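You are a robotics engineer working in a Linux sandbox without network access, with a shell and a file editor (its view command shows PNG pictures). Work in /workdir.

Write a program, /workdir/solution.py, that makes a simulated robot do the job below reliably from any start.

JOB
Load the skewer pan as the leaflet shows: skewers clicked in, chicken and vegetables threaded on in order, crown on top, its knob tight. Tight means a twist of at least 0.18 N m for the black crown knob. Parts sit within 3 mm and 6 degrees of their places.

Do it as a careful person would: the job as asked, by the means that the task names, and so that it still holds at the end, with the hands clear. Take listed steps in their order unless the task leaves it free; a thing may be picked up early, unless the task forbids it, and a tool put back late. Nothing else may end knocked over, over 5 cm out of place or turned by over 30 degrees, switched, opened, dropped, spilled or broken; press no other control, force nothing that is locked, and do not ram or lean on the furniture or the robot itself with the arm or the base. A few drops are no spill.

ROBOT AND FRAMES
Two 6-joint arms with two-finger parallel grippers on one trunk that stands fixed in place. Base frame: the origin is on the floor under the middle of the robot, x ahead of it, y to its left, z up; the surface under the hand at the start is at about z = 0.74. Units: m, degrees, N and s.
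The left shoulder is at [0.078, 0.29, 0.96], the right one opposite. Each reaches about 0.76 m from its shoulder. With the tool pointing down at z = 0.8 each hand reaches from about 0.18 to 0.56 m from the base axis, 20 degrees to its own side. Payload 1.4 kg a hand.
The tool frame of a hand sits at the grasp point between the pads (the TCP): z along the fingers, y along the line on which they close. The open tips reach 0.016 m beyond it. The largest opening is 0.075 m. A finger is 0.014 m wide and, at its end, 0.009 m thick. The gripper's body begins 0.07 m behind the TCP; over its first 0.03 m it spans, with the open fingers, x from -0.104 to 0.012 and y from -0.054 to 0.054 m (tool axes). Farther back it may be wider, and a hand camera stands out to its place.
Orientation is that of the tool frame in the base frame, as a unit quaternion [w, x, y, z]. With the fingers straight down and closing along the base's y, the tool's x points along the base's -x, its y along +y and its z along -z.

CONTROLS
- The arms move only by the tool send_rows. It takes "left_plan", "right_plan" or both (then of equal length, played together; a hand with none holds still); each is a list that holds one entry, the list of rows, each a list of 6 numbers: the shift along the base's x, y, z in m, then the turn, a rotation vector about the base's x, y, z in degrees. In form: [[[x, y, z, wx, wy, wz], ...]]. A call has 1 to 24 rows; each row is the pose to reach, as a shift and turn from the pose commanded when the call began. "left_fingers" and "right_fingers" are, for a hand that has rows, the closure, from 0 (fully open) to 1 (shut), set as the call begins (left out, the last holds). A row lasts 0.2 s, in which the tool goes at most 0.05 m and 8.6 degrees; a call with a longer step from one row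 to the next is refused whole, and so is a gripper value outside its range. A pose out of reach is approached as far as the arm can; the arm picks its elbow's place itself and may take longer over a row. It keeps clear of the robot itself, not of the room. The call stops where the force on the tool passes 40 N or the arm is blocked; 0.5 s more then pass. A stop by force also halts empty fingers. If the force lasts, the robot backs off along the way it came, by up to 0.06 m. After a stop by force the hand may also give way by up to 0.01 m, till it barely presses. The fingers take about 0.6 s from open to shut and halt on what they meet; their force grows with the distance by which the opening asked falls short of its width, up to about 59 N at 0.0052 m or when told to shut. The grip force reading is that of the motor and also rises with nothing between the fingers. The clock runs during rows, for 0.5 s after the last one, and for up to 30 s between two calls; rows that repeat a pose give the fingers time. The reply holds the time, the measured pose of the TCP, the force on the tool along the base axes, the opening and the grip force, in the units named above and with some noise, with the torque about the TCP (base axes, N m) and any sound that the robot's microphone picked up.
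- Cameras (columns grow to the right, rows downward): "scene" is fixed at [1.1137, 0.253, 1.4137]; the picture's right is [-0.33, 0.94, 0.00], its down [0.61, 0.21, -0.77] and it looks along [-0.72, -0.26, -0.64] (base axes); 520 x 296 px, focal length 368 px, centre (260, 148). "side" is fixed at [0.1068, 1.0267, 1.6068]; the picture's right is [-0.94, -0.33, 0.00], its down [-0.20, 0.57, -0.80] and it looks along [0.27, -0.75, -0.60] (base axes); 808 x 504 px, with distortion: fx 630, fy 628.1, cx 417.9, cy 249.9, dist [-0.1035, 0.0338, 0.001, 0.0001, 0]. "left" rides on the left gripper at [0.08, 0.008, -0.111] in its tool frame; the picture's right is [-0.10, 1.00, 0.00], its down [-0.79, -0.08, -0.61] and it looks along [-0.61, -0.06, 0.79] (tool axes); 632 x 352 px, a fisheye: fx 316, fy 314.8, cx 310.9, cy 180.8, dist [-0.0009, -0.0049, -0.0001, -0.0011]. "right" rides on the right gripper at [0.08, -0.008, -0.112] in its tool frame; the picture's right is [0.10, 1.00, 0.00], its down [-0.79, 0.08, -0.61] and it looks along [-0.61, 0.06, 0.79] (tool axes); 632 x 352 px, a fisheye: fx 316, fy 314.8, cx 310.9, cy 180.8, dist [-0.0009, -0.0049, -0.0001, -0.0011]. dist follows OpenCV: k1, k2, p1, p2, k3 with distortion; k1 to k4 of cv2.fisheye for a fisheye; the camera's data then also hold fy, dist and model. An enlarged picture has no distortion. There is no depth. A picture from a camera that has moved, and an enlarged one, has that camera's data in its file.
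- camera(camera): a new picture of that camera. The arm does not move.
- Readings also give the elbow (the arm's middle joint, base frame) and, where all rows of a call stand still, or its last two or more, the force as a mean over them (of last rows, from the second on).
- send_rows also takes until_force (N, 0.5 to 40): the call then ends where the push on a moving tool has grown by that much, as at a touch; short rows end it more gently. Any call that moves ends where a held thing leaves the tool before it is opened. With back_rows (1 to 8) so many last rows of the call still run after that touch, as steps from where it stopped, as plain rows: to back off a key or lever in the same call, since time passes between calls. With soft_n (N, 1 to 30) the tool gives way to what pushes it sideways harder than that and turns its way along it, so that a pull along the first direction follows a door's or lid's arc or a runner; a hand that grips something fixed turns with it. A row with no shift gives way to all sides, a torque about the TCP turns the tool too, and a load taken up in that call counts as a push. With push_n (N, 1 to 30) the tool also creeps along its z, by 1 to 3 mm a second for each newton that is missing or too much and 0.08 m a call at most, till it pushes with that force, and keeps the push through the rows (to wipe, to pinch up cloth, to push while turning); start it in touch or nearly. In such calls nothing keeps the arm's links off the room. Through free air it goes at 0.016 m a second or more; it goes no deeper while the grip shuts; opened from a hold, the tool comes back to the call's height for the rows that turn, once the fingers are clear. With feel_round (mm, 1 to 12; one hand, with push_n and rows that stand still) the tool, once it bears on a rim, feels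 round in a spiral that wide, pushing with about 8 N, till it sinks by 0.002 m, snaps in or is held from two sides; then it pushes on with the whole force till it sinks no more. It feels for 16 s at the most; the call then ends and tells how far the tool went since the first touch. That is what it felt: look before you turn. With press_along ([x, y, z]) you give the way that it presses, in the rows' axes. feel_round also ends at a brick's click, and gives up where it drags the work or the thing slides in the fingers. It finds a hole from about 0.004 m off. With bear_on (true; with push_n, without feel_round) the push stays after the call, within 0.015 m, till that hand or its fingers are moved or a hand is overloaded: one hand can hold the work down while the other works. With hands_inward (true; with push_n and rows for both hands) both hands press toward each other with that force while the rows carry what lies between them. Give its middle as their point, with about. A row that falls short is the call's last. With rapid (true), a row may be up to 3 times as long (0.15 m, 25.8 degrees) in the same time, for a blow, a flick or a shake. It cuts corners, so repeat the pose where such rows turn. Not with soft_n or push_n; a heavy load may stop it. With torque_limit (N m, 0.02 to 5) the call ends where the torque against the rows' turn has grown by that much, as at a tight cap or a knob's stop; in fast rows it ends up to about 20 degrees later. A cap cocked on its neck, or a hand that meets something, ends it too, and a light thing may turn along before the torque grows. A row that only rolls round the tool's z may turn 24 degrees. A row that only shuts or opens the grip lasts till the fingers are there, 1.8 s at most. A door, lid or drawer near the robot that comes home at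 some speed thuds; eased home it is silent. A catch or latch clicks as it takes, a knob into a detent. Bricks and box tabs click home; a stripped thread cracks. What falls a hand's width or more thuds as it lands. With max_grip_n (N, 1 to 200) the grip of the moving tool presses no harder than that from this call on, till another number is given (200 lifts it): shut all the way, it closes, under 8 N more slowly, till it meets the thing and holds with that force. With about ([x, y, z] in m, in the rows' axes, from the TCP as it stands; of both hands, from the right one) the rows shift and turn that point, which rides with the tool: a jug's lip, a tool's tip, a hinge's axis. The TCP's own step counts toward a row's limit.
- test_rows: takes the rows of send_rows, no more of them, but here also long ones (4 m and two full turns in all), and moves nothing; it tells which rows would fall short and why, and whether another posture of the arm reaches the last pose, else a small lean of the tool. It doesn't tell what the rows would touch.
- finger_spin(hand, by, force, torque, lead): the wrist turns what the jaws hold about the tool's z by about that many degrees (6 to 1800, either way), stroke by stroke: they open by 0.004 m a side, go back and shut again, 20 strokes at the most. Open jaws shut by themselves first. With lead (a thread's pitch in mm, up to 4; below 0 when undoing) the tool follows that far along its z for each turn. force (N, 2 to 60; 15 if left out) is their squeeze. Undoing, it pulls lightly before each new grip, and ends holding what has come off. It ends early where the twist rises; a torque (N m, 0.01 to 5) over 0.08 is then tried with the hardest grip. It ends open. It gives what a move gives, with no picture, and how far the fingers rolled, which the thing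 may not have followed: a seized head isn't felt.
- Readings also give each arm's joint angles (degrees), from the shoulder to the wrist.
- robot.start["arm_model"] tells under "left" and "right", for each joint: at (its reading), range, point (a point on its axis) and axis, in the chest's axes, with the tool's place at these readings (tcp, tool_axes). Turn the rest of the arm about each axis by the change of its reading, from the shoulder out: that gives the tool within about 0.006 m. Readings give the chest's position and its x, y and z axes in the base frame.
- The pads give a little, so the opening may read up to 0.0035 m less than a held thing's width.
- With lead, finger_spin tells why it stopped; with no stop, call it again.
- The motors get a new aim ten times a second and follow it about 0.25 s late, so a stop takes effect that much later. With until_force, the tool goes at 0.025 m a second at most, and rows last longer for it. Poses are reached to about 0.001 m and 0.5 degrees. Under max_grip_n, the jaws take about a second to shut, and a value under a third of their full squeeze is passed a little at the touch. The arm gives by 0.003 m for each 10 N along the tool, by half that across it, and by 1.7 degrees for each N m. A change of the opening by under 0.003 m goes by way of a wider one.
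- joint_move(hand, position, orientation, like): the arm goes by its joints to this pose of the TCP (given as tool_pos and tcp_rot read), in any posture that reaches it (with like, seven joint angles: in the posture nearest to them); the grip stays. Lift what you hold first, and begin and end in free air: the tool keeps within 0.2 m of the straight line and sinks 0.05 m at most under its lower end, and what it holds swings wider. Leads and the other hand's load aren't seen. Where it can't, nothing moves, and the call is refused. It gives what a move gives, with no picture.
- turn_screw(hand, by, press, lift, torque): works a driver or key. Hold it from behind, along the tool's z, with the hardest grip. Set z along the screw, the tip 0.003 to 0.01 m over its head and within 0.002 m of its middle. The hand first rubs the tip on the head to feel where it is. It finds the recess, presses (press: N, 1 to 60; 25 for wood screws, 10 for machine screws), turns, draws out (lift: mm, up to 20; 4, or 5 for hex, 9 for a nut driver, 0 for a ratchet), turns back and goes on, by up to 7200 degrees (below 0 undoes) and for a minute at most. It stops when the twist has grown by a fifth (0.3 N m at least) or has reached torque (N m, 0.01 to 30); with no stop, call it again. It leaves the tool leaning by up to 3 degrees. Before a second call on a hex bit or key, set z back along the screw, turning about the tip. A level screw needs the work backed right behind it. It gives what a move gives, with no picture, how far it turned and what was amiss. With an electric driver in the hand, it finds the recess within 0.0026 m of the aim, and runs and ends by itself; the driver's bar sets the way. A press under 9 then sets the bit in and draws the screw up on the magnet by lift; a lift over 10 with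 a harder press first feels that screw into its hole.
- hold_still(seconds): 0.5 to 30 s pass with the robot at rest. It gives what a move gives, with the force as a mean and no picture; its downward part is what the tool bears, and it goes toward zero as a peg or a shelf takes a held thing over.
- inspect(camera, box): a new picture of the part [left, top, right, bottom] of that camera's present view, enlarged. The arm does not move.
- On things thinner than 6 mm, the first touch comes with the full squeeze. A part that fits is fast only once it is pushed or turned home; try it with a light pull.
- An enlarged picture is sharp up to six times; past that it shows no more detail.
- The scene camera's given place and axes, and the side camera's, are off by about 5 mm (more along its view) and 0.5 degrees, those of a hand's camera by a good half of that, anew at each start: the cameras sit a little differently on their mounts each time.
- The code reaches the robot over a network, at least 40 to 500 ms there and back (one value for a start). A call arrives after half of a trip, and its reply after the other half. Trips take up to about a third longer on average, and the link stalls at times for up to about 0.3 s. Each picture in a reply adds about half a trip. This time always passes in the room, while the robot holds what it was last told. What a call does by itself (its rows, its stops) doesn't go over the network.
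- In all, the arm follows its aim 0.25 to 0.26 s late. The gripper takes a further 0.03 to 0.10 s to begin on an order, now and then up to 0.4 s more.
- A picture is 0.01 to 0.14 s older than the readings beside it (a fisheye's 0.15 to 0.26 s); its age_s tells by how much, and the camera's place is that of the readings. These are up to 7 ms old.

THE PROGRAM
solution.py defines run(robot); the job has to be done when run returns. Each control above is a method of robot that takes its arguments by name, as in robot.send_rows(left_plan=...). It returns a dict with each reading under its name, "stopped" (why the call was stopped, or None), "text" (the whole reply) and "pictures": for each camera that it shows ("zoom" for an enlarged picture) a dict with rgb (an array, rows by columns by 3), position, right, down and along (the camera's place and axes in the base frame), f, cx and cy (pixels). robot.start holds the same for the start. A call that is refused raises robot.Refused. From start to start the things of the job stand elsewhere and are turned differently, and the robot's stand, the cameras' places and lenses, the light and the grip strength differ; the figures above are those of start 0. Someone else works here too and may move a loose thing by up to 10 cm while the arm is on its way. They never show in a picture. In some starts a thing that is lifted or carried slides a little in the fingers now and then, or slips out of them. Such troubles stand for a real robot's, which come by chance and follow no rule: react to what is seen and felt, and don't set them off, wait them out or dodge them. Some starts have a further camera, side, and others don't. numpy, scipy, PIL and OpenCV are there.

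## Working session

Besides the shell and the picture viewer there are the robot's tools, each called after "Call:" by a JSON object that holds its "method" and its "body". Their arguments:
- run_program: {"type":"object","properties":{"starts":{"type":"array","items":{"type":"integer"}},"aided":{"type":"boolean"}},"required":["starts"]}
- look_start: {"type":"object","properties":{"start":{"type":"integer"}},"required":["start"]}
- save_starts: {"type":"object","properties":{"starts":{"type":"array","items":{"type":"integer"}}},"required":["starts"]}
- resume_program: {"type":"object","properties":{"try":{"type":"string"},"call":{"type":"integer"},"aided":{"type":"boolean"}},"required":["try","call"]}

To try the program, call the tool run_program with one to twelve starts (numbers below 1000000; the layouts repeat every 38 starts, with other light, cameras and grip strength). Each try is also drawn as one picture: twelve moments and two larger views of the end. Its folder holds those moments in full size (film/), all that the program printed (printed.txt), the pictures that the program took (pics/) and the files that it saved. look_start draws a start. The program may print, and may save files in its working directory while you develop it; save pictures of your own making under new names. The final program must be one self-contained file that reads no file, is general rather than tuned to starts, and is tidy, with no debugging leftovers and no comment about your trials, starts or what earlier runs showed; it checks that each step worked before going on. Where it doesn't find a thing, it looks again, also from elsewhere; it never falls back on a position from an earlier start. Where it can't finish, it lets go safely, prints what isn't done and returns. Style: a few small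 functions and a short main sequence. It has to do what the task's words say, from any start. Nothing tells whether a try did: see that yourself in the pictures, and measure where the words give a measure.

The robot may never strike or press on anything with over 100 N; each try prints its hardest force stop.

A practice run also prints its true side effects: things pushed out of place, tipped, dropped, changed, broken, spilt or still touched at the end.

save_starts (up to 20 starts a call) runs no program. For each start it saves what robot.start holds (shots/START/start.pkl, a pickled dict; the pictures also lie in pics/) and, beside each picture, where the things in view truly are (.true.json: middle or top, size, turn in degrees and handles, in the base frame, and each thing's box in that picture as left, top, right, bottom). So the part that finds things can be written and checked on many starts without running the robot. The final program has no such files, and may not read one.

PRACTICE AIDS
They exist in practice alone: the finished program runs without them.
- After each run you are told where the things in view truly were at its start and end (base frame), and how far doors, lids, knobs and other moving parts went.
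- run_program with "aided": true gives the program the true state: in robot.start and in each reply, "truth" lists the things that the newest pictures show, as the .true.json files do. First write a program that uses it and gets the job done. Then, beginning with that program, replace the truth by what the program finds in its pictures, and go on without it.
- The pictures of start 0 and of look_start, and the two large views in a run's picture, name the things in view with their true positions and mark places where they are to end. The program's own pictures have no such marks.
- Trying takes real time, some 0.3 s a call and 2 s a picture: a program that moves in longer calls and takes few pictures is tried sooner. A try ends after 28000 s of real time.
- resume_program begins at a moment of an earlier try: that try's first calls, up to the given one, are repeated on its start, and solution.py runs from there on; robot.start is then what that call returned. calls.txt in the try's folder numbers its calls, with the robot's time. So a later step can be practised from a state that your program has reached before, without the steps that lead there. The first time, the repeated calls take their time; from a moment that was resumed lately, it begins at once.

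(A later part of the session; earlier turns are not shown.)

```bash
cd /workdir; cat src/d_shapes.py src/e_find.py src/f_search.py
```

```text
# ---------------------------------------------------------------- shapes of the parts

ORIGIN = np.zeros(3)
RIM, SOCKET_TOP, SHOULDER, STUD_TOP = 0.020, 0.0295, 0.135, 0.163
SOCKETS = 0.062 * towards(np.array([-30.0, 90.0, 210.0]))
PAN_DISCS = [(0, 0.1), (0.11, 0.019), (0.13, 0.019), (0.15, 0.019)]
SPIGOT, COLLAR, SKEWER, CONE = 0.019, 0.003, 0.128, 0.012
BLOCK_TOP, PIECE, HUB, KNOB = 0.029, 0.022, 0.018, 0.024
THREAD = 0.006
BOARD = np.array([0.115, 0.15, 0.01])
BLOCK_HOLES = np.array([[0, -0.045, 0], [0, 0, 0], [0, 0.045, 0]])
# Radius of the cut face, largest radius, and height of the rounding between them.
FOOD = {"squash": (0.0183, 0.0243, 0.007), "courgette": (0.0205, 0.022, 0.0013),
        "chicken": (0.0177, 0.0201, 0.005), "carrot": (0.0155, 0.017, 0.0013)}
# The leaflet's layers from the bottom up, for the sockets in their order.
LAYERS = [("courgette", "squash", "chicken"), ("chicken", "carrot", "courgette"),
          ("carrot", "courgette", "squash"), ("squash", "chicken", "carrot")]


def shifted(edges, by):
    return edges + [by, ORIGIN]


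def in_sight(edges, eye, columns):
    """The edge samples that none of the upright cylinders (centre of the top, radius, height) covers."""
    for top, radius, height in columns:
        rays = eye - edges[:, 0]
        share = np.sum((top - edges[:, 0]) * rays * FLAT, 1) / length(rays * FLAT) ** 2
        low, high = ((top[2] - depth - edges[:, 0, 2]) / np.maximum(rays[:, 2], 1e-6) for depth in (height, 0))
        nearest = edges[:, 0] + np.clip(share, np.maximum(low, 0), high)[:, None] * rays
        edges = edges[(high < 1e-6) | (length((nearest - top) * FLAT) > radius)]
    return edges


def shaft_shape(eye, low=COLLAR):
    return np.vstack([flanks(eye, ORIGIN, [(0.003, low + 0.008), (0.003, SKEWER - CONE)], int((0.125 - low) / 0.007)),
                      flanks(eye, ORIGIN, [(0.003, SKEWER - CONE), (0.0005, SKEWER)], 4)])


def skewer_shape(eye):
    """A skewer, from the underside of its collar."""
    collar = in_sight(ring(UP * COLLAR, 0.011, 30), eye, [(UP * SKEWER, 0.0035, SKEWER)])
    return np.vstack([collar, shaft_shape(eye)])


def rim_shape(eye):
    """The inner edge of the rim, which shows best, and the outer one."""
    return np.vstack([ring(UP * RIM, 0.0957, 40), ring(UP * RIM, 0.1, 20)])


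def handle_shape(eye):
    """The pan's handle, which lies along x."""
    corners = np.array([[0.104, 0.013, 0.022], [0.164, 0.013, 0.022], [0.164, -0.013, 0.022], [0.104, -0.013, 0.022]])
    return np.vstack([line(*corners[k:k + 2], 12 - 6 * (k % 2)) for k in range(3)])


def pan_shape(eye, stacks, crowned):
    """The pan with its handle along x; stacks tells for each socket how many pieces it holds, -1 if no skewer."""
    parts, columns = [rim_shape(eye), flanks(eye, ORIGIN, [(0.006, 0.03), (0.006, SHOULDER)], 12)], [(UP * SHOULDER, 0.005, SHOULDER)]
    if crowned:
        parts.append(shifted(crown_shape(eye - UP * SHOULDER), UP * SHOULDER))
        columns += [(UP * (SHOULDER + HUB), 0.012, HUB), (UP * (SHOULDER + HUB + KNOB), 0.008, KNOB)]
    else:
        parts += [ring(UP * SHOULDER, 0.006, 10), ring(UP * STUD_TOP, 0.002, 6),
                  flanks(eye, ORIGIN, [(0.003, SHOULDER + 0.005), (0.003, STUD_TOP - 0.003)], 5)]
    for socket, count in zip(SOCKETS + UP * SOCKET_TOP, stacks):
        if count < 0:
            parts += [ring(socket, 0.01, 24), ring(socket, 0.0045, 8)]
        elif count == 0:
            parts.append(shifted(skewer_shape(eye - socket), socket))
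        else:
            parts.append(shifted(shaft_shape(eye - socket, COLLAR + PIECE * count), socket))
            columns.append((socket + UP * (COLLAR + PIECE * count), 0.025, PIECE * count))
    return in_sight(np.vstack(parts), eye, columns)


def rectangle(corner, count):
    corners = np.array([[1, 1, 1], [-1, 1, 1], [-1, -1, 1], [1, -1, 1]]) * corner
    return np.vstack([line(corners[k - 1], corners[k], int(count * corner[1 - k % 2])) for k in range(4)])


def block_shape(eye):
    return rectangle([0.025, 0.065, BLOCK_TOP], 320)


def board_shape(eye):
    return rectangle(BOARD, 140)


def crown_shape(eye):
    """The crown with its eyelets where the pan has its sockets."""
    parts = [ring(UP * HUB, 0.0125, 24), ring(UP * HUB, 0.0036, 8)]
    for eyelet in SOCKETS:
        out, level = unit(eyelet), UP * 0.004
        parts += [ring(eyelet + level, 0.009, 12, bearing(out) - 130, bearing(out) + 130), ring(eyelet + level, 0.004, 8)]
        parts += [line(0.016 * out + side, 0.052 * out + side, 6) for side in level + [[1], [-1]] * np.cross(UP, out) * 0.006]
    return in_sight(np.vstack(parts), eye, [(UP * HUB, 0.0125, HUB)])


def knob_shape(eye):
    """The knob's silhouette, with one of its six lobes along x."""
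    angles = np.arange(-3.0, 360, 6)
    outline = towards(angles) * (0.01595 + 0.00075 * np.cos(np.radians(6 * angles)))[:, None]
    edges = np.vstack([line(first, last, 1) for first, last in zip(outline, outline[1:])])
    edges[:, 0, 2] = KNOB - 0.0106 * (edges[:, 0] @ (eye * FLAT) > 0.0003)
    neck = in_sight(ring(ORIGIN, 0.0082, 8, bearing(eye) - 60, bearing(eye) + 60), eye, [(UP * KNOB, 0.017, 0.0106)])
    return np.vstack([edges, neck])


def face_shape(eye, kind):
    """The exact edges of a piece of food on the side towards the eye: its hole, and its cut face if that is round."""
    side, middle = np.sign(eye[2] - PIECE / 2), UP * PIECE / 2
    face = middle + side * middle
    bore = ring(face - side * UP * 0.0018, 0.0037, 12, bearing(eye) + 70, bearing(eye) + 290)
    return np.vstack([ring(face, 0.0055, 16), bore] + [ring(face, FOOD[kind][0], 30)] * (kind != "chicken"))


def edge_on(eye):
    """Whether the faces of a piece of food are seen at too flat an angle to be of use."""
    return abs(eye[2] - PIECE / 2) < PIECE / 2 + 0.12 * length(eye)


def food_shape(eye, kind):
    face, belly, rounding = FOOD[kind]
    profile = np.array([[face, PIECE], [belly, PIECE - rounding], [belly, rounding], [face, 0]])
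    out, sight = towards(np.arange(0, 360, 12.0)), unit(eye - UP * PIECE / 2)
    normals = unit(out * abs(sight[2]) - np.sign(sight[2]) * np.outer(out @ sight, UP))
    radius, height = profile[np.argmax(np.c_[length(normals * FLAT), normals[:, 2]] @ profile.T, 1)].T
    outline = np.stack([out * radius[:, None] + np.outer(height, UP), unit(np.cross(normals, sight))], 1)
    if edge_on(eye):
        return np.vstack([outline, flanks(eye, ORIGIN, profile[1:3], 7)])
    top = UP * PIECE * (sight[2] > 0)
    return np.vstack([outline, flanks(eye, ORIGIN, profile[1:3], 3), ring(top, 0.0042, 8),
                      ring(top, face, 12, bearing(eye) - 90, bearing(eye) + 90)])


class Part:
    """A loose part: its kind, the middle of its underside and its axes."""

    def __init__(self, kind, pos, rot=np.eye(3)):
        self.kind, self.pos, self.rot, self.support = kind, pos, rot, 0.0

    def shape(self, eye):
        if self.kind in FOOD:
            return food_shape(eye, self.kind)
        return {"skewer": skewer_shape, "block": block_shape, "board": board_shape, "crown": crown_shape,
                "knob": knob_shape}[self.kind](eye)

    def size(self):
        """Radius and height of what the fingers take hold of."""
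        if self.kind in FOOD:
            return FOOD[self.kind][1], PIECE
        return {"skewer": (0.003, SKEWER), "crown": (0.0125, HUB), "knob": (0.016, KNOB)}[self.kind]

    def middle(self):
        return self.pos + self.rot[:, 2] * self.size()[1] / 2

    def tilt(self, rot=np.eye(3)):
        """How far it is from upright, also if turned by rot; food is the same either way up."""
        up = rot[2] @ self.rot[:, 2]
        return np.degrees(np.arccos(min(abs(up) if self.kind in FOOD else up, 1)))

    def extent(self, rot=np.eye(3)):
        """How far it reaches above and below its middle, also if turned by rot."""
        (radius, height), tilt = self.size(), np.radians(self.tilt(rot))
        return radius * np.sin(tilt) + height / 2 * abs(np.cos(tilt))

    def columns(self):
        """Upright cylinders (centre of the top, radius) that enclose it."""
        if self.kind == "board":
            return []
        if self.kind == "block":
            return [(self.pos + self.rot @ [x, y, BLOCK_TOP], 0.018) for x in (-0.013, 0.013) for y in np.linspace(-0.053, 0.053, 5)]
        columns = [(self.middle() + UP * self.extent(), max(self.size()[0], 0.006))]
        return columns + [(self.pos + UP * 0.004, 0.071)] * (self.kind == "crown")


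def columns_of(parts):
    """Rows of x, y, top and radius: upright cylinders that enclose the parts."""
    return np.reshape([[*top, radius] for part in parts for top, radius in part.columns()], (-1, 4))


# ---------------------------------------------------------------- measuring

def sight_pan(job, arm, view, doubt=0.0005, found=None):
    """Correct the arm's calibration and the pan's place by a view; tells whether the pan was seen.

    It is sought where it is expected, or else near the pose in which it has been found in this view.
    """
    q = arm.links() - arm.state[:6] - arm.skew

    def place(x):
        pos, axes = arm.camera(x[:18], q + x[18:])
        rot = view.axes @ axes.T
        return view.pos + rot @ (np.r_[x[15:17], TABLE] - pos), rot @ spin(x[17])

    cov = np.diag(np.square([0] * 15 + [doubt, doubt, 400 * doubt] + [0.1] * 6))
    cov[:18, :18] += arm.cov
    x = np.r_[arm.state, np.zeros(6)]
    if found:
        miss, slopes = slopes_of(lambda y: np.r_[place(y)[0] - found[0], 0.2 * turn_of(place(y)[1] @ found[1].T)], x)
        x = x - cov @ slopes.T @ np.linalg.solve(slopes @ cov @ slopes.T + 0.003 ** 2 * np.eye(6), miss)
    x, cov, support = fit(view, job.pan_shape, place, x, cov)
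    trace("pan", view, job.pan_shape, *place(x), support)
    if support > 0.33:
        arm.state, arm.skew, arm.cov = x[:18], x[18:], cov[:18, :18]
        view.pos, view.axes = arm.camera(arm.state, q + x[18:])
    return support > 0.33


def locate(view, shape, pos, rot, spread, detail=0.00025):
    """Position, axes and support of a shape near a guess; spread gives the doubt in m and in degrees."""
    def place(x):
        return pos + x[:3], turn(np.radians(x[3:])) @ rot

    x, _, support = fit(view, shape, place, np.zeros(6), np.diag(np.square(spread)), detail)
    return (*place(x), support)


def best_fit(fits):
    return max(fits, key=lambda found: found[2])


def measure(view, part, shift, tilt):
    """Bring a part's pose up to date, given how far it may be off in m and in degrees; tells whether it was seen."""
    spread = [shift, shift, min(shift, 0.005), tilt, tilt, 0.01]
    if part.kind in FOOD:
        tilts = [np.eye(3)] + [turn(0.4 * towards(angle)) for angle in range(0, 360, 60) if tilt > 10]
        fits = [locate(view, part.shape, part.pos, rot @ part.rot, spread, 0.0008) for rot in tilts]
        pos, rot, support = max(fits, key=lambda found: found[2] - 0.05 * (found is not fits[0]))
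        trace(part.kind, view, part.shape, pos, rot, support)
        if not edge_on((view.pos - pos) @ rot):
            close = locate(view, lambda eye: face_shape(eye, part.kind), pos, rot, [0.0012] * 3 + [3, 3, 0.01])
            trace("face", view, lambda eye: face_shape(eye, part.kind), *close)
            pos, rot, support = *(close[:2] if close[2] > 0.4 else (pos, rot)), (support + close[2]) / 2
    else:
        spread[5] = 0.01 if part.kind == "skewer" else 3 + tilt
        pos, rot, support = locate(view, part.shape, part.pos, part.rot, spread)
        trace(part.kind, view, part.shape, pos, rot, support)
    if support > 0.35:
        part.pos, part.rot, part.support = pos, rot, support
    return support > 0.35


def measure_held(arm, view):
    """Measure how the part sits in the fingers, in which it may have slid or turned, and leave it out of the view."""
    (pos, rot), held = arm.pose(), arm.held
    part, pads = Part(held.kind, pos + rot @ held.pos, rot @ held.rot), pos + PADS * rot[:, 2]
    if not measure(view, part, 0.0015, 2) or part.support < 0.75 * held.support:
        axes = [rot[:, 1]] + [part.rot[:, 2]] * (held.kind in ("crown", "knob"))
        angles = np.arange(-84, 85, 12) if held.kind in FOOD else np.arange(-24, 25, 8)
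        turns = [turn(axis * angle) for axis in axes for angle in np.radians(angles)]
        guesses = [Part(held.kind, pads + change @ (part.pos - pads), change @ part.rot) for change in turns]
        part = max([part] + [guess for guess in guesses if measure(view, guess, 0.004, 4)], key=lambda guess: guess.support)
    if part.support < 0.45:
        raise Trouble("the %s is not seen in the fingers" % held.kind)
    held.pos, held.rot = (part.pos - pos) @ rot, rot.T @ part.rot
    held.support = max(held.support, part.support)
    hide_held(arm, view)


def hide_held(arm, view):
    (pos, rot), held = arm.pose(), arm.held
    radius, height = held.size()
    bodies = [(radius, [UP * -SPIGOT * (held.kind == "skewer"), UP * height])]
    bodies += [(0.011, [ORIGIN, UP * COLLAR])] * (held.kind == "skewer")
    bodies += [(0.009, [ORIGIN, eyelet + UP * 0.004]) for eyelet in SOCKETS if held.kind == "crown"]
    for radius, ends in bodies:
        corners = np.vstack([ring(end, radius + 0.001, 12)[:, 0] for end in ends])
        view.hide((corners @ held.rot.T + held.pos) @ rot.T + pos)


def viewpoint(arm, point, rot, height, above=14):
    """The pose at that height from which the camera sees the point that many degrees above its picture's middle."""
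    lens, sight = rot @ arm.mount[0], rot @ turn([0, np.radians(above - 37.6), 0]) @ UP
    return at_height(point - lens + sight * (height + lens[2] - point[2]) / min(sight[2], -0.3), height), rot


# ---------------------------------------------------------------- searching

CELL = 0.002
# Height of the outline to search for, the turn after which it repeats, and the radius of a close look.
HARDWARE = {"board": (BOARD[2], 180, None), "block": (BLOCK_TOP, 180, 0.08), "crown": (0.004, 120, 0.08),
            "knob": (KNOB, 60, 0.03)}
# Radius and depth under its top of the rings on which a piece of food shows its colours.
TINT_RINGS = [(0.007, 0), (0.011, 0), (0.015, 0.002), (0.018, 0.006), (0.021, 0.008)]


def blurred(image, width):
    return cv2.blur(image.astype(np.float32), (int(width / CELL) | 1,) * 2)


class Chart:
    """A view redrawn as a map of a level plane, as far as the camera looks down steeply on it."""

    def __init__(self, view, height, reach=0.36):
        steps = np.arange(-reach, reach, CELL)
        self.points = at_height(view.pos, TABLE + height) + np.stack(np.meshgrid(steps, steps, 0), -1)[:, :, 0]
        pixels = view.pixels(self.points)
        self.clear = sample(view.clear, pixels) * (length((self.points - view.pos) * FLAT) < reach)
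        self.rgb, self.height = sample(view.rgb, pixels).astype(np.float32), height
        self.grey = np.median(self.rgb[self.clear > 0.5], 0) + 1
        even = (self.rgb / self.grey).astype(np.float32)
        self.light = even.max(-1)
        self.colour = np.ptp(even, axis=-1) / (self.light + 0.3) * self.clear
        soft = cv2.GaussianBlur(np.sqrt(self.rgb * 128), (0, 0), 0.8)
        self.slopes = [cv2.Sobel(soft, -1, dx, 1 - dx) * 0.25 for dx in (1, 0)]
        self.rough = length(np.dstack(self.slopes))

    def peaks(self, score, least, count):
        """The cells of the highest local maxima."""
        rows, columns = np.nonzero((score >= cv2.dilate(score, np.ones((15, 15)))) & (score > least))
        return sorted(zip(rows, columns), key=lambda cell: -score[cell])[:count]

    def matches(self, shape, period, weight, least):
        """The likeliest poses of a shape that repeats after period degrees, where the weight allows it."""
        edges, (gx, gy), size, maps = shape(UP + 0.001), self.slopes, len(self.clear), []
        edges = edges[np.abs(edges[:, 0, 2] - self.height) < 0.005]
        for nx, ny, _ in towards(np.arange(90.0, 270, 15)).astype(np.float32):
            across = np.maximum(length(gx * nx + gy * ny) - 1.5 * length(gy * nx - gx * ny), 0)
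            maps.append(np.pad(cv2.dilate(across / (across + 8) * self.clear, np.ones((2, 2))), 100))
        best, angles = 0 * self.clear, 0 * self.clear
        for angle in np.arange(0, period, 0.25 / length(edges[:, 0] * FLAT).max()):
            spots, ways = (edges @ spin(angle).T).transpose(1, 2, 0)
            cells = zip(np.rint(bearing(ways) / 15).astype(int) % 12, *np.rint(spots[:2] / CELL).astype(int) + 100)
            score = sum(maps[way][y:y + size, x:x + size] for way, x, y in cells) / len(edges) * np.clip(weight, 0, 1)
            best, angles = np.maximum(best, score), np.where(score > best, angle, angles)
        trace_peaks(self, shape, best)
        return [(at_height(self.points[cell], TABLE), spin(angles[cell])) for cell in self.peaks(best, least, 2)]

    def holes(self):
        """Where there are even, coloured discs with a dark middle."""
        def around(image, radius):
            return [np.roll(image, tuple(shift), (0, 1))
                    for shift in np.rint(towards(np.arange(0, 360, 30.0))[:, :2] * radius / CELL).astype(int)]

        rim = np.sort(around(cv2.blur(self.light * self.clear, (2, 2)), 0.01), 0)[1]
        depth = (rim - cv2.GaussianBlur(self.light, (0, 0), 0.7)) / (rim + 0.3) * self.clear
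        colour = np.mean(around(self.colour, 0.01) + around(self.colour, 0.016), 0)
        return [self.points[cell] for cell in self.peaks(depth * np.minimum(colour / 0.07, 1), 0.24, 14)]


def kind_of(view, top, grey):
    """Which food has its hole at this point, by its strongest tints; None if it is like none."""
    pixels = view.pixels(np.vstack([ring(top - UP * depth, radius, 24)[:, 0] for radius, depth in TINT_RINGS]))
    pixels = pixels[sample(view.clear, pixels) > 0.5]
    if len(pixels) < 40:
        return None
    red, yellow = np.percentile(-np.diff(np.log((sample(view.rgb, pixels) + 5.0) / grey ** 0.8)), 95, axis=0)
    trace_tint(red, yellow)
    if yellow < 0.24:
        return "chicken" if red > 0.14 else None
    if red < 0.2 and yellow < 0.8:
        return "courgette"
    return "squash" if yellow > 2.8 * red else "carrot"


def looks_like(view, part, grey):
    return kind_of(view, part.middle() + UP * PIECE / 2, grey) == part.kind


def spot_pan(job, view, *guesses):
    """The pan's position and, but for a third of a turn, its axes, if it is anywhere in the view."""
    def shape(eye):
        tops = [(socket + UP * (SOCKET_TOP + COLLAR + PIECE * (count - 1)), LAYERS[count - 1][index])
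                for index, (socket, count) in enumerate(zip(SOCKETS, job.stacks)) if count > 0]
        return np.vstack([job.pan_shape(eye)] + [shifted(food_shape(eye - seat, kind), seat) for seat, kind in tops])

    chart, fits = Chart(view, RIM), [(None, None, 0.4)]
    matches = chart.matches(rim_shape, 1, 1.5 * blurred((chart.light < 0.8) * chart.clear, 0.12), 0.22)
    for guess in [pos for pos, _ in matches] + list(guesses):
        pos, rot, support = best_fit(locate(view, rim_shape, guess + (view.pos - guess) * share, np.eye(3),
                                            [0.012] * 3 + [3, 3, 0.01]) for share in (-0.06, 0, 0.06))
        if support > 0.25:
            fits += [locate(view, shape, pos, rot @ spin(angle), [0.004] * 3 + [2.5, 2.5, 4])
                     for angle in job.right.state[17] + np.arange(-60, 60, 10)]
    for _ in range(2 if best_fit(fits)[0] is not None else 0):
        fits.append(locate(view, shape, *best_fit(fits)[:2], [0.005] * 3 + [3, 3, 3]))
    pos, rot, support = best_fit(fits)
    if pos is not None: trace("spot", view, shape, pos, rot, support)
    return None if pos is None else (pos, rot)


def spot_food(job, arm, view):
    chart = Chart(view, PIECE + 0.005)
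    arm.grey = chart.grey
    for top in chart.holes():
        if room_at(top, columns_of(job.loose("block", *FOOD))) > 0.008:
            close = arm.look(top, 0.04)
            part = Part(kind_of(close, top, arm.grey), top - UP * PIECE)
            if part.kind and measure(close, part, 0.003, 15) and part.support > 0.55 and part.tilt() < 38:
                job.parts.append(part)


def likeness(job, chart, kind):
    """For each cell, whether the colours and the things already known allow it to be the middle of such a part."""
    if kind == "board":
        return 1.5 * blurred((chart.light > 1.15) * chart.clear, 0.1)
    weight = 8 * blurred(chart.colour, 0.04) - 0.4 if kind == "block" else 1.6 - 10 * blurred(chart.colour, 0.03)
    if kind == "knob":
        weight = np.min([weight, 2.2 - 1.5 * blurred(chart.light, 0.02), 1.8 - blurred(chart.rough, 0.014) / 6], 0)
    return weight * (room_at(chart.points, job.columns(*job.loose(kind))) > 0.008)


def unevenness(view, point):
    """How much the colours vary on a small level disc; a plain top differs by that from a printed picture."""
    colours = sample(view.rgb, view.pixels(point + fan(np.array([0.003, 0.007, 0.011]), np.arange(0, 360, 22.5)))) + 1.0
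    return np.max(colours.std(0) / colours.mean(0))


def spot_hardware(job, arm, view, kind):
    """Look for a part of which there is one, and keep the most convincing sighting."""
    (height, period, radius), best = HARDWARE[kind], max([0.42] + [part.support for part in job.loose(kind)])
    chart = Chart(view, height)
    for pos, rot in chart.matches(Part(kind, ORIGIN).shape, period, likeness(job, chart, kind), 0.35) if best < 0.7 else []:
        close = arm.look(pos + UP * height, radius) if radius else view
        for share in (0, -1, 1) if kind in ("block", "knob") else (0,):
            part = Part(kind, pos + rot[:, 1] * 0.02 * share, rot) if kind == "block" else Part(kind, pos, rot @ spin(20 * share))
            measure(close, part, 0.005 if kind == "block" else 0.003, 1)
            part.support *= sample(close.clear, close.pixels(part.shape(UP + 0.001)[:, 0] @ part.rot.T + part.pos)).mean()
            part.support -= kind == "knob" and max(unevenness(close, part.pos + UP * KNOB) - 0.13, 0)
            if part.support > best:
                job.parts, best = [other for other in job.parts if other.kind != kind] + [part], part.support


def skewer_at(arm, hole):
    """The skewer that stands in a hole, if one is seen there."""
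    part = Part("skewer", hole)
    return part if measure(arm.look(hole + UP * 0.05, 0.08), part, 0.002, 1) and part.support > 0.5 else None


def spot_skewers(job, arm, view):
    for block in job.loose("block") if job.missing()["skewer"] else []:
        for hole in block.pos + BLOCK_HOLES @ block.rot.T + UP * BLOCK_TOP:
            unknown = all(length((other.pos - hole) * FLAT) > 0.025 for other in job.loose("skewer"))
            if unknown and view.shows(hole) and (part := skewer_at(arm, hole)):
                job.parts.append(part)
```

```bash
cd /workdir; cat src/g_plan.py
```

```text
# ---------------------------------------------------------------- planning

EASY_REACH, PINCH = 0.51, 0.028
# Held by its rim the pan trails: it turns by the moment of the shift about its middle, over this radius squared.
GYRATION = 0.0707
# The leans of the hand for work on the pan, and for handling at the limits of the reach as well.
WORKING_LEANS = (10, 15, 20, 5, 25, 0, 30, 35, -10, 40, 45)
LEANS = WORKING_LEANS + (-20, -25, -29, -32)
# For sliding a piece: the roll of the hand and its leans. Rolled, it reaches farthest.
SLIDING = [(0, (0, -10, -20, -25, -30)), (90, (45, 50, 55, 60, 65)), (-90, (45, 50, 55, 60, 65))]
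# The edges of the box round the hand that the robot keeps away from its own body, in the tool frame.
GUARD = np.mgrid[0.021:1, -0.06:0.06:2j, -0.1:0.016:12j].reshape(3, -1).T


class Job:
    """The arms and what is known of the table."""

    def __init__(self, robot):
        self.right, self.left = Arm(robot, "right"), Arm(robot, "left")
        self.parts, self.stacks, self.mounted, self.surveys = [], [-1, -1, -1], [], 0
        self.current, self.sounds, self.places, self.botched = None, [[], [], []], [], []

    def attend(self, index):
        """Turn to a socket: what is heard from now on comes from its skewer."""
        self.current, self.right.heard = index, self.sounds[index]

    def clicked(self, index):
        return self.sounds[index][-1:] == ["snap"]

    def missing(self):
        """How many parts of each kind are still needed and not found."""
        needed = [layer[index] for index, count in enumerate(self.stacks) for layer in LAYERS[max(count, 0):]]
        needed += ["skewer"] * self.stacks.count(-1) + [kind for kind in ("crown", "knob") if kind not in self.mounted]
        return Counter(needed) - Counter(part.kind for part in self.parts + [self.right.held] if part)

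    def pan(self):
        return np.r_[self.right.state[15:17], TABLE], spin(self.right.state[17])

    def pan_shape(self, eye):
        return pan_shape(eye, self.stacks, "crown" in self.mounted)

    def socket(self, index):
        pos, rot = self.pan()
        return pos + rot @ SOCKETS[index] + UP * SOCKET_TOP

    def next_seat(self, index):
        return self.socket(index) + UP * (COLLAR + PIECE * self.stacks[index])

    def loose(self, *kinds):
        return [part for part in self.parts if part.kind in kinds]

    def without(self, *parts):
        """The job as it would be with these parts out of the way."""
        other = copy(self)
        other.parts = [part for part in self.parts if part not in parts]
        return other

    def on_table(self, points):
        """Which of the points lie between places where parts have been seen."""
        return Delaunay(self.places).find_simplex(points[..., :2]) >= 0

    def off_board(self, points):
        """How far the points are outside the board's edge."""
        for board in self.loose("board"):
            beyond = np.abs((points - board.pos) @ board.rot)[..., :2] - BOARD[:2]
            return length(np.maximum(beyond, 0)) + np.minimum(beyond.max(-1), 0)
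        return np.ones(points.shape[:-1])

    def columns(self, without=None):
        """Rows of x, y, top and radius: upright cylinders that enclose everything but the one part or stack."""
        pos, rot = self.pan()
        columns = [(pos + rot @ [reach, 0, RIM], radius) for reach, radius in PAN_DISCS]
        columns += [(pos + UP * STUD_TOP, 0.006)] + [(arm.base + UP * 1.05, 0.06) for arm in (self.left, self.right)]
        for index, count in enumerate(self.stacks):
            columns += [(self.socket(index) + UP * SKEWER * (count >= 0), 0.006), (self.socket(index), 0.011)]
            if count > 0 and index != without:
                columns.append((self.socket(index) + UP * (COLLAR + PIECE * count), 0.025))
        return np.vstack([[[*top, radius] for top, radius in columns],
                          columns_of(part for part in self.parts if part is not without)])


@lru_cache
def hand_points(gap):
    """Points on the fingers, the body, the motor and the camera, in the tool frame."""
    points = []
    for z in np.linspace(-0.06, 0.016, 9):
        width = np.interp(z, [-0.052, -0.04, -0.02, 0, 0.016], [0.1, 0.07, 0.04, 0.02, 0.007])
        for y in gap / 2, gap / 2 + np.interp(z, [-0.06, 0, 0.016], [0.026, 0.011, 0.007]):
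            points += [(x, side * y, z) for x in np.linspace(-width, 0.007, int(width / 0.009) + 2) for side in (-1, 1)]
    body = np.mgrid[-0.104:0.01:15j, -0.042:0.042:11j, -0.087:-0.067:2j].reshape(3, -1).T
    motor = [ring(np.array([-0.044, 0, z]), 0.032, 12)[:, 0] for z in (-0.11, -0.14, -0.17)]
    stalk = line([-0.01, 0, -0.114], [0.08, 0, -0.114], 11)[:, 0]
    camera = np.mgrid[-0.014:0.014:4j, -0.022:0.022:6j, -0.014:0.014:2j].reshape(3, -1).T @ turn([0, 0.656, 0])
    return np.vstack([points, body, *motor, stalk, camera + [0.09, 0, -0.122]])


def clearance(job, pos, rot, gap, columns, sight=None):
    """How far the hand stays from the cylinders, the robot's beam and, but for the fingertips, table and board.

    With sight, a point, the cylinders must also keep clear of the camera's view of it.
    """
    local = hand_points(gap)
    points = local @ rot.T + pos
    x, _, z = np.vstack([points, GUARD @ rot.T + pos]).T
    beam = np.hypot(np.maximum(x - BEAM[0], 0), np.maximum(np.maximum(BEAM[1] - z, z - BEAM[2]), 0)).min()
    low = points[(local[:, 2] < -0.03) & (points[:, 2] < TABLE + 0.04)]
    floor = (low[:, 2] - TABLE - BOARD[2] * (job.off_board(low) < 0.005)).min(initial=1.0)
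    room = min(np.interp(beam, [0.013, 0.024, 0.04], [0, 0.003, 0.015]), floor - 0.003)
    if sight is not None:
        lens = pos + rot @ [0.08, 0, -0.112]
        points = np.vstack([points, np.linspace(lens, sight + 0.04 * unit(lens - sight), 20) + UP * 0.01])
    near = columns[length(columns[:, :2] - pos[:2]) < 0.19 + columns[:, 3]].T[..., None]
    x, y, z = points.T
    return np.maximum(np.hypot(x - near[0], y - near[1]) - near[3], z - near[2]).min(initial=room)


def grasp_point(part, rot):
    """Where the TCP takes hold of a part.

    A skewer is taken so far down that the camera sees its foot, and food close to the robot with the very tips.
    """
    depth = np.interp(lean_of(rot), [20, 30, 40], [0.053, 0.06, 0.075])
    height = {"skewer": SKEWER - depth, "crown": 0.016, "knob": 0.0185}.get(part.kind, PIECE / 2)
    short = (part.kind in FOOD) * np.interp(lean_of(rot), [-32, -25, -12], [0.008, 0.003, 0])
    return part.pos + part.rot[:, 2] * height - short * unit(rot[:, 0] * FLAT) - (PADS + short / 2) * rot[:, 2]


def opening_for(part, rot=attitude(0, 0)):
    return min(2 * part.size()[0] + np.interp(lean_of(rot), [-20, -12], [0.018, 0.024]), OPENING)


def approach(arm, part, rot):
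    """The poses on the way to a part: to look at it, above it, and at it."""
    grasp, top = grasp_point(part, rot), part.middle()[2] + part.extent()
    above = grasp + way_out(rot) * (top + 0.035 - grasp[2])
    return [viewpoint(arm, part.pos + UP * 0.02, rot, top + 0.06, 18 if lean_of(rot) > -22 else 26), (above, rot), (grasp, rot)]


def taking(job, arm, part):
    """A leg is a function that gives for an attitude the poses to reach and the room that they leave.

    This one takes a part: squarely, with no finger on the board's edge, and not in a way that has failed before.
    """
    def leg(rot):
        poses, gap = approach(arm, part, rot), opening_for(part, rot)
        rooms = [np.interp(abs(rot[:, 1] @ part.rot[:, 2]), [0.13, 0.25, 0.45], [0.015, 0.004, 0])]
        rooms += [0.002 for axes in botched if np.trace(axes.T @ rot) > 2.85]
        if job.off_board(part.pos) > 0.015:
            tips = poses[2][0] + np.array([[0, gap / 2 + 0.005, 0.012], [0, -gap / 2 - 0.005, 0.012]]) @ rot.T
            rooms.append(max(job.off_board(tips).min() - 0.004, 0.004))
        return poses, min(rooms + [clearance(job, *pose, gap, columns) for pose in poses[::2] if min(rooms) > 0])

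    columns = job.columns(without=part)
    botched = [rot for pos, rot in job.botched if length((pos - part.pos) * FLAT) < 0.025]
    return leg


def putting(job, part, seat, top, without=None):
    """The leg that brings a part down on a seat, with the TCP coming from the height top, and the seat in view."""
    def leg(rot):
        pos = grasp_point(Part(part.kind, seat), rot)
        poses = [(at_height(pos, top), rot), (pos, rot)]
        poses += [swung(seat, *pose, angle) for pose in poses for angle in (-30, 35) if part.kind == "knob"]
        room = clearance(job, pos, rot, opening_for(part) - 0.004, columns, seat)
        steepness = np.interp(lean_of(rot), [-20, -5, 30, 45], [0.006, 0.015, 0.015, 0.005])
        return poses, min(room, steepness)

    columns = job.columns(without)
    return leg


def clutching(job, hold, side=0.0, shift=ORIGIN, twist=0.0):
    """The leg that grips the pan or a skewer in it, so far to the side of hold, and then moves the pan."""
    def leg(rot):
        point = hold + side * rot[:, 1]
        pos, others = point - PADS * rot[:, 2], columns[length(columns[:, :2] - point[:2]) > columns[:, 3]]
        last = swung(middle + shift, pos + shift, rot, twist)
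        trail = np.cross(spin(twist / 2) @ (point - middle), shift)[2] / GYRATION ** 2
        room = np.interp(abs(trail - np.radians(twist)), [0.1, 0.3], [0.015, 0])
        room = room and min(room, clearance(job, pos, rot, PINCH, others), clearance(job, *last, PINCH, loose))
        return [(pos, rot), (pos + UP * 0.06, rot), last, (last[0] + UP * 0.04, last[1])], room

    middle, columns = job.pan()[0], job.columns()
    loose = columns[length(columns[:, :2] - middle[:2]) > 0.101]
    return leg


def sliding(job, part, shift, roll):
    """The leg that sets the shut fingertips on a piece of food, with the hand rolled about them, and slides it."""
    def leg(level):
        rot = level @ spin(roll)
        pos = part.pos + UP * PIECE - rot @ (0.016 * UP - 0.005 * unit(rot[2] * FLAT))
        poses = [(pos + way_out(rot) * 0.03, rot), (pos, rot), (pos + shift, rot)]
        return poses, min(clearance(job, *pose, 0.0, columns) for pose in poses[1:])

    columns = job.columns(without=part)
    return leg


def best_heading(arm, point, lean, leg):
    """Of the attitudes with this lean, the one in which a leg is roomiest and well within reach; and its rating."""
    rated, best = [], (0.0, None)
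    for swerve in np.arange(-105, 120, 15) - bearing(point - arm.base) % 15:
        rot = attitude(bearing(point - arm.base) + swerve, lean)
        poses, room = leg(rot)
        rated.append((min(room, 0.015) * (1 - 0.002 * abs(swerve)), swerve, rot, poses))
    for rating, _, rot, poses in sorted(rated, reverse=True):
        if rating > best[0]:
            postures = list(takewhile(lambda q: q is not None, (arm.solve(*pose, arm.middle, bend=27) for pose in poses)))
            rating *= len(postures) == len(poses) and np.interp(min(q[2] for q in postures), [27, 34, 54], [0.15, 0.2, 1])
            best = (rating, rot) if rating > best[0] else best
    return best


def plan(arm, *stages, leans=LEANS):
    """The rating and the first attitude of the best way through stages, each a point and a leg.

    All stages lean alike, so that a part stays level. The attitude is None if there is no way.
    """
    best = 0.0003, None
    for lean in leans:
        found = []
        for point, leg in stages:
            if best[0] < 0.011 and all(rating > 1.15 * best[0] for rating, _ in found):
                found.append(best_heading(arm, point, lean, leg))
        if found and (rating := min(rating for rating, _ in found)) > 1.15 * best[0]:
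            best = rating, found[0][1]
    return best


def best_take(job, part):
    """The rating and the attitude of the best way for either hand to take a part, and that hand's arm."""
    options = [(*plan(arm, (part.pos, taking(job, arm, part))), arm) for arm in (job.left, job.right)]
    return max(options, key=lambda option: option[0])


def room_at(points, columns):
    """How far each point is from the nearest cylinder, seen from above."""
    return (length(points[..., None, :2] - columns[:, :2]) - columns[:, 3]).min(-1, initial=1.0)


def free_spots(job, part, goal, avoid=np.zeros((0, 4))):
    """Some places near a goal where the part can be laid flat."""
    grid = np.mgrid[BEAM[0] + 0.08:0.7:0.01, -0.5:0.5:0.01, TABLE:1].reshape(3, -1).T
    radius = 0.07 if part.kind == "crown" else 0.025
    room = room_at(grid, np.vstack([job.columns(part), avoid])) - radius
    usable, spots = (room > 0.02) & (np.abs(job.off_board(grid)) > radius + 0.012) & job.on_table(grid), []
    for spot in grid[usable][np.argsort((length(grid - goal) - 2 * np.minimum(room, 0.05))[usable])]:
        if len(spots) < 8 and all(length(spot - other) > 0.04 for other in spots):
            spots.append(spot + UP * BOARD[2] * (job.off_board(spot) < 0))
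    return spots


def best_slide(job, part):
    """The rating and the attitude of the best way to slide a piece of food to a handier place, the arm and the leg."""
    def awkwardness(points):
        far = np.min([length((points - arm.base) * FLAT) for arm in (job.left, job.right)], 0) - 0.6
        near = BEAM[0] + 0.1 - points[..., 0]
        return np.maximum(far, 0) + np.maximum(near, 0) - 0.5 * np.minimum(room_at(points, columns), 0.06)

    columns, shifts = job.columns(part), fan(np.arange(0.02, 0.13, 0.01), np.arange(0, 360, 15))
    track = part.pos + np.linspace(0.3, 1, 8)[:, None, None] * shifts
    free = np.minimum(room_at(track, columns), job.off_board(track)).min(0) > part.size()[0] + 0.002
    gains = (awkwardness(part.pos) - awkwardness(track[-1]) - 0.15 * length(shifts)) * free * job.on_table(track[-1])
    legs = [(sliding(job, part, shifts[np.argmax(gains)], roll), leans) for roll, leans in SLIDING if gains.max() > 0.008]
    options = [(*plan(arm, (part.pos, leg), leans=leans), arm, leg) for arm in (job.left, job.right) for leg, leans in legs]
    return max(options, key=lambda option: option[0], default=(0, None, None, None))


def pan_track(job, shift, twist):
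    """Cylinders that cover the ground which the pan and its handle sweep, in the order of the move."""
    pos, rot = job.pan()
    return np.array([[*(pos + shift * share + spin(twist * share) @ rot[:, 0] * reach), radius]
                     for share in np.linspace(0.2, 1, 7) for reach, radius in PAN_DISCS])


def remoteness(job, shift, twist):
    """How far beyond easy reach the pan would be after a move; a socket behind the post makes it worse."""
    out = (job.pan()[0] + shift - job.right.base) * FLAT
    aside = (job.right.state[17] + twist + bearing(SOCKETS[0]) - bearing(out) + 60) % 120 - 60
    return np.interp(length(out) + 0.07 * (1 - abs(aside) / 60) - EASY_REACH, [0, 0.04, 1], [0, 0.04, 2])


def pan_moves(job):
    """The moves that bring the pan into easier reach, best first: shift, twist and the small parts in its way."""
    pos, small, fixed = job.pan()[0], job.loose("knob", *FOOD), columns_of(job.loose("block", "crown"))
    shifts = fan(np.arange(0.01, 0.22, 0.01), bearing(job.right.base - pos) + np.arange(-90, 91, 7.5))
    shifts, moves, staying = shifts[job.on_table(pos + shifts + 0.05 * unit(shifts))], {}, remoteness(job, ORIGIN, 0) - 0.015
    for shift, twist in product(shifts, range(-45, 46, 15)):
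        cost = remoteness(job, shift, twist) + 0.05 * length(shift) + 0.015 * (twist != 0) + 0.0002 * abs(twist)
        if length(shift) > 0.00085 * abs(twist) and cost < (best := moves.get(twist, [staying])[0]):
            track = pan_track(job, shift, twist)
            if (np.minimum(room_at(track, fixed), job.off_board(track[:, :3])) - track[:, 3]).min() > 0.008:
                blockers = [part for part in small
                            if min(room_at(part.pos, track), room_at(part.pos, track[-4:]) - 0.015) < part.size()[0] + 0.012]
                if cost + 0.008 * len(blockers) < best:
                    moves[twist] = cost + 0.008 * len(blockers), shift, twist, blockers
    return [move[1:] for move in sorted(moves.values(), key=lambda move: move[0])]


def towing(job, shift, twist):
    """The rating, attitude and leg of the best hold for a move of the pan: by its post, or by its rim to turn it."""
    middle = job.pan()[0]
    holds = [(middle + UP * 0.013, side) for side in (-0.098, 0.098)] if twist else [(middle + UP * 0.118, 0.0)]
    legs = [clutching(job, *hold, shift, twist) for hold in holds]
    return max(((*plan(job.right, (middle, leg)), leg) for leg in legs), key=lambda option: option[0])
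```

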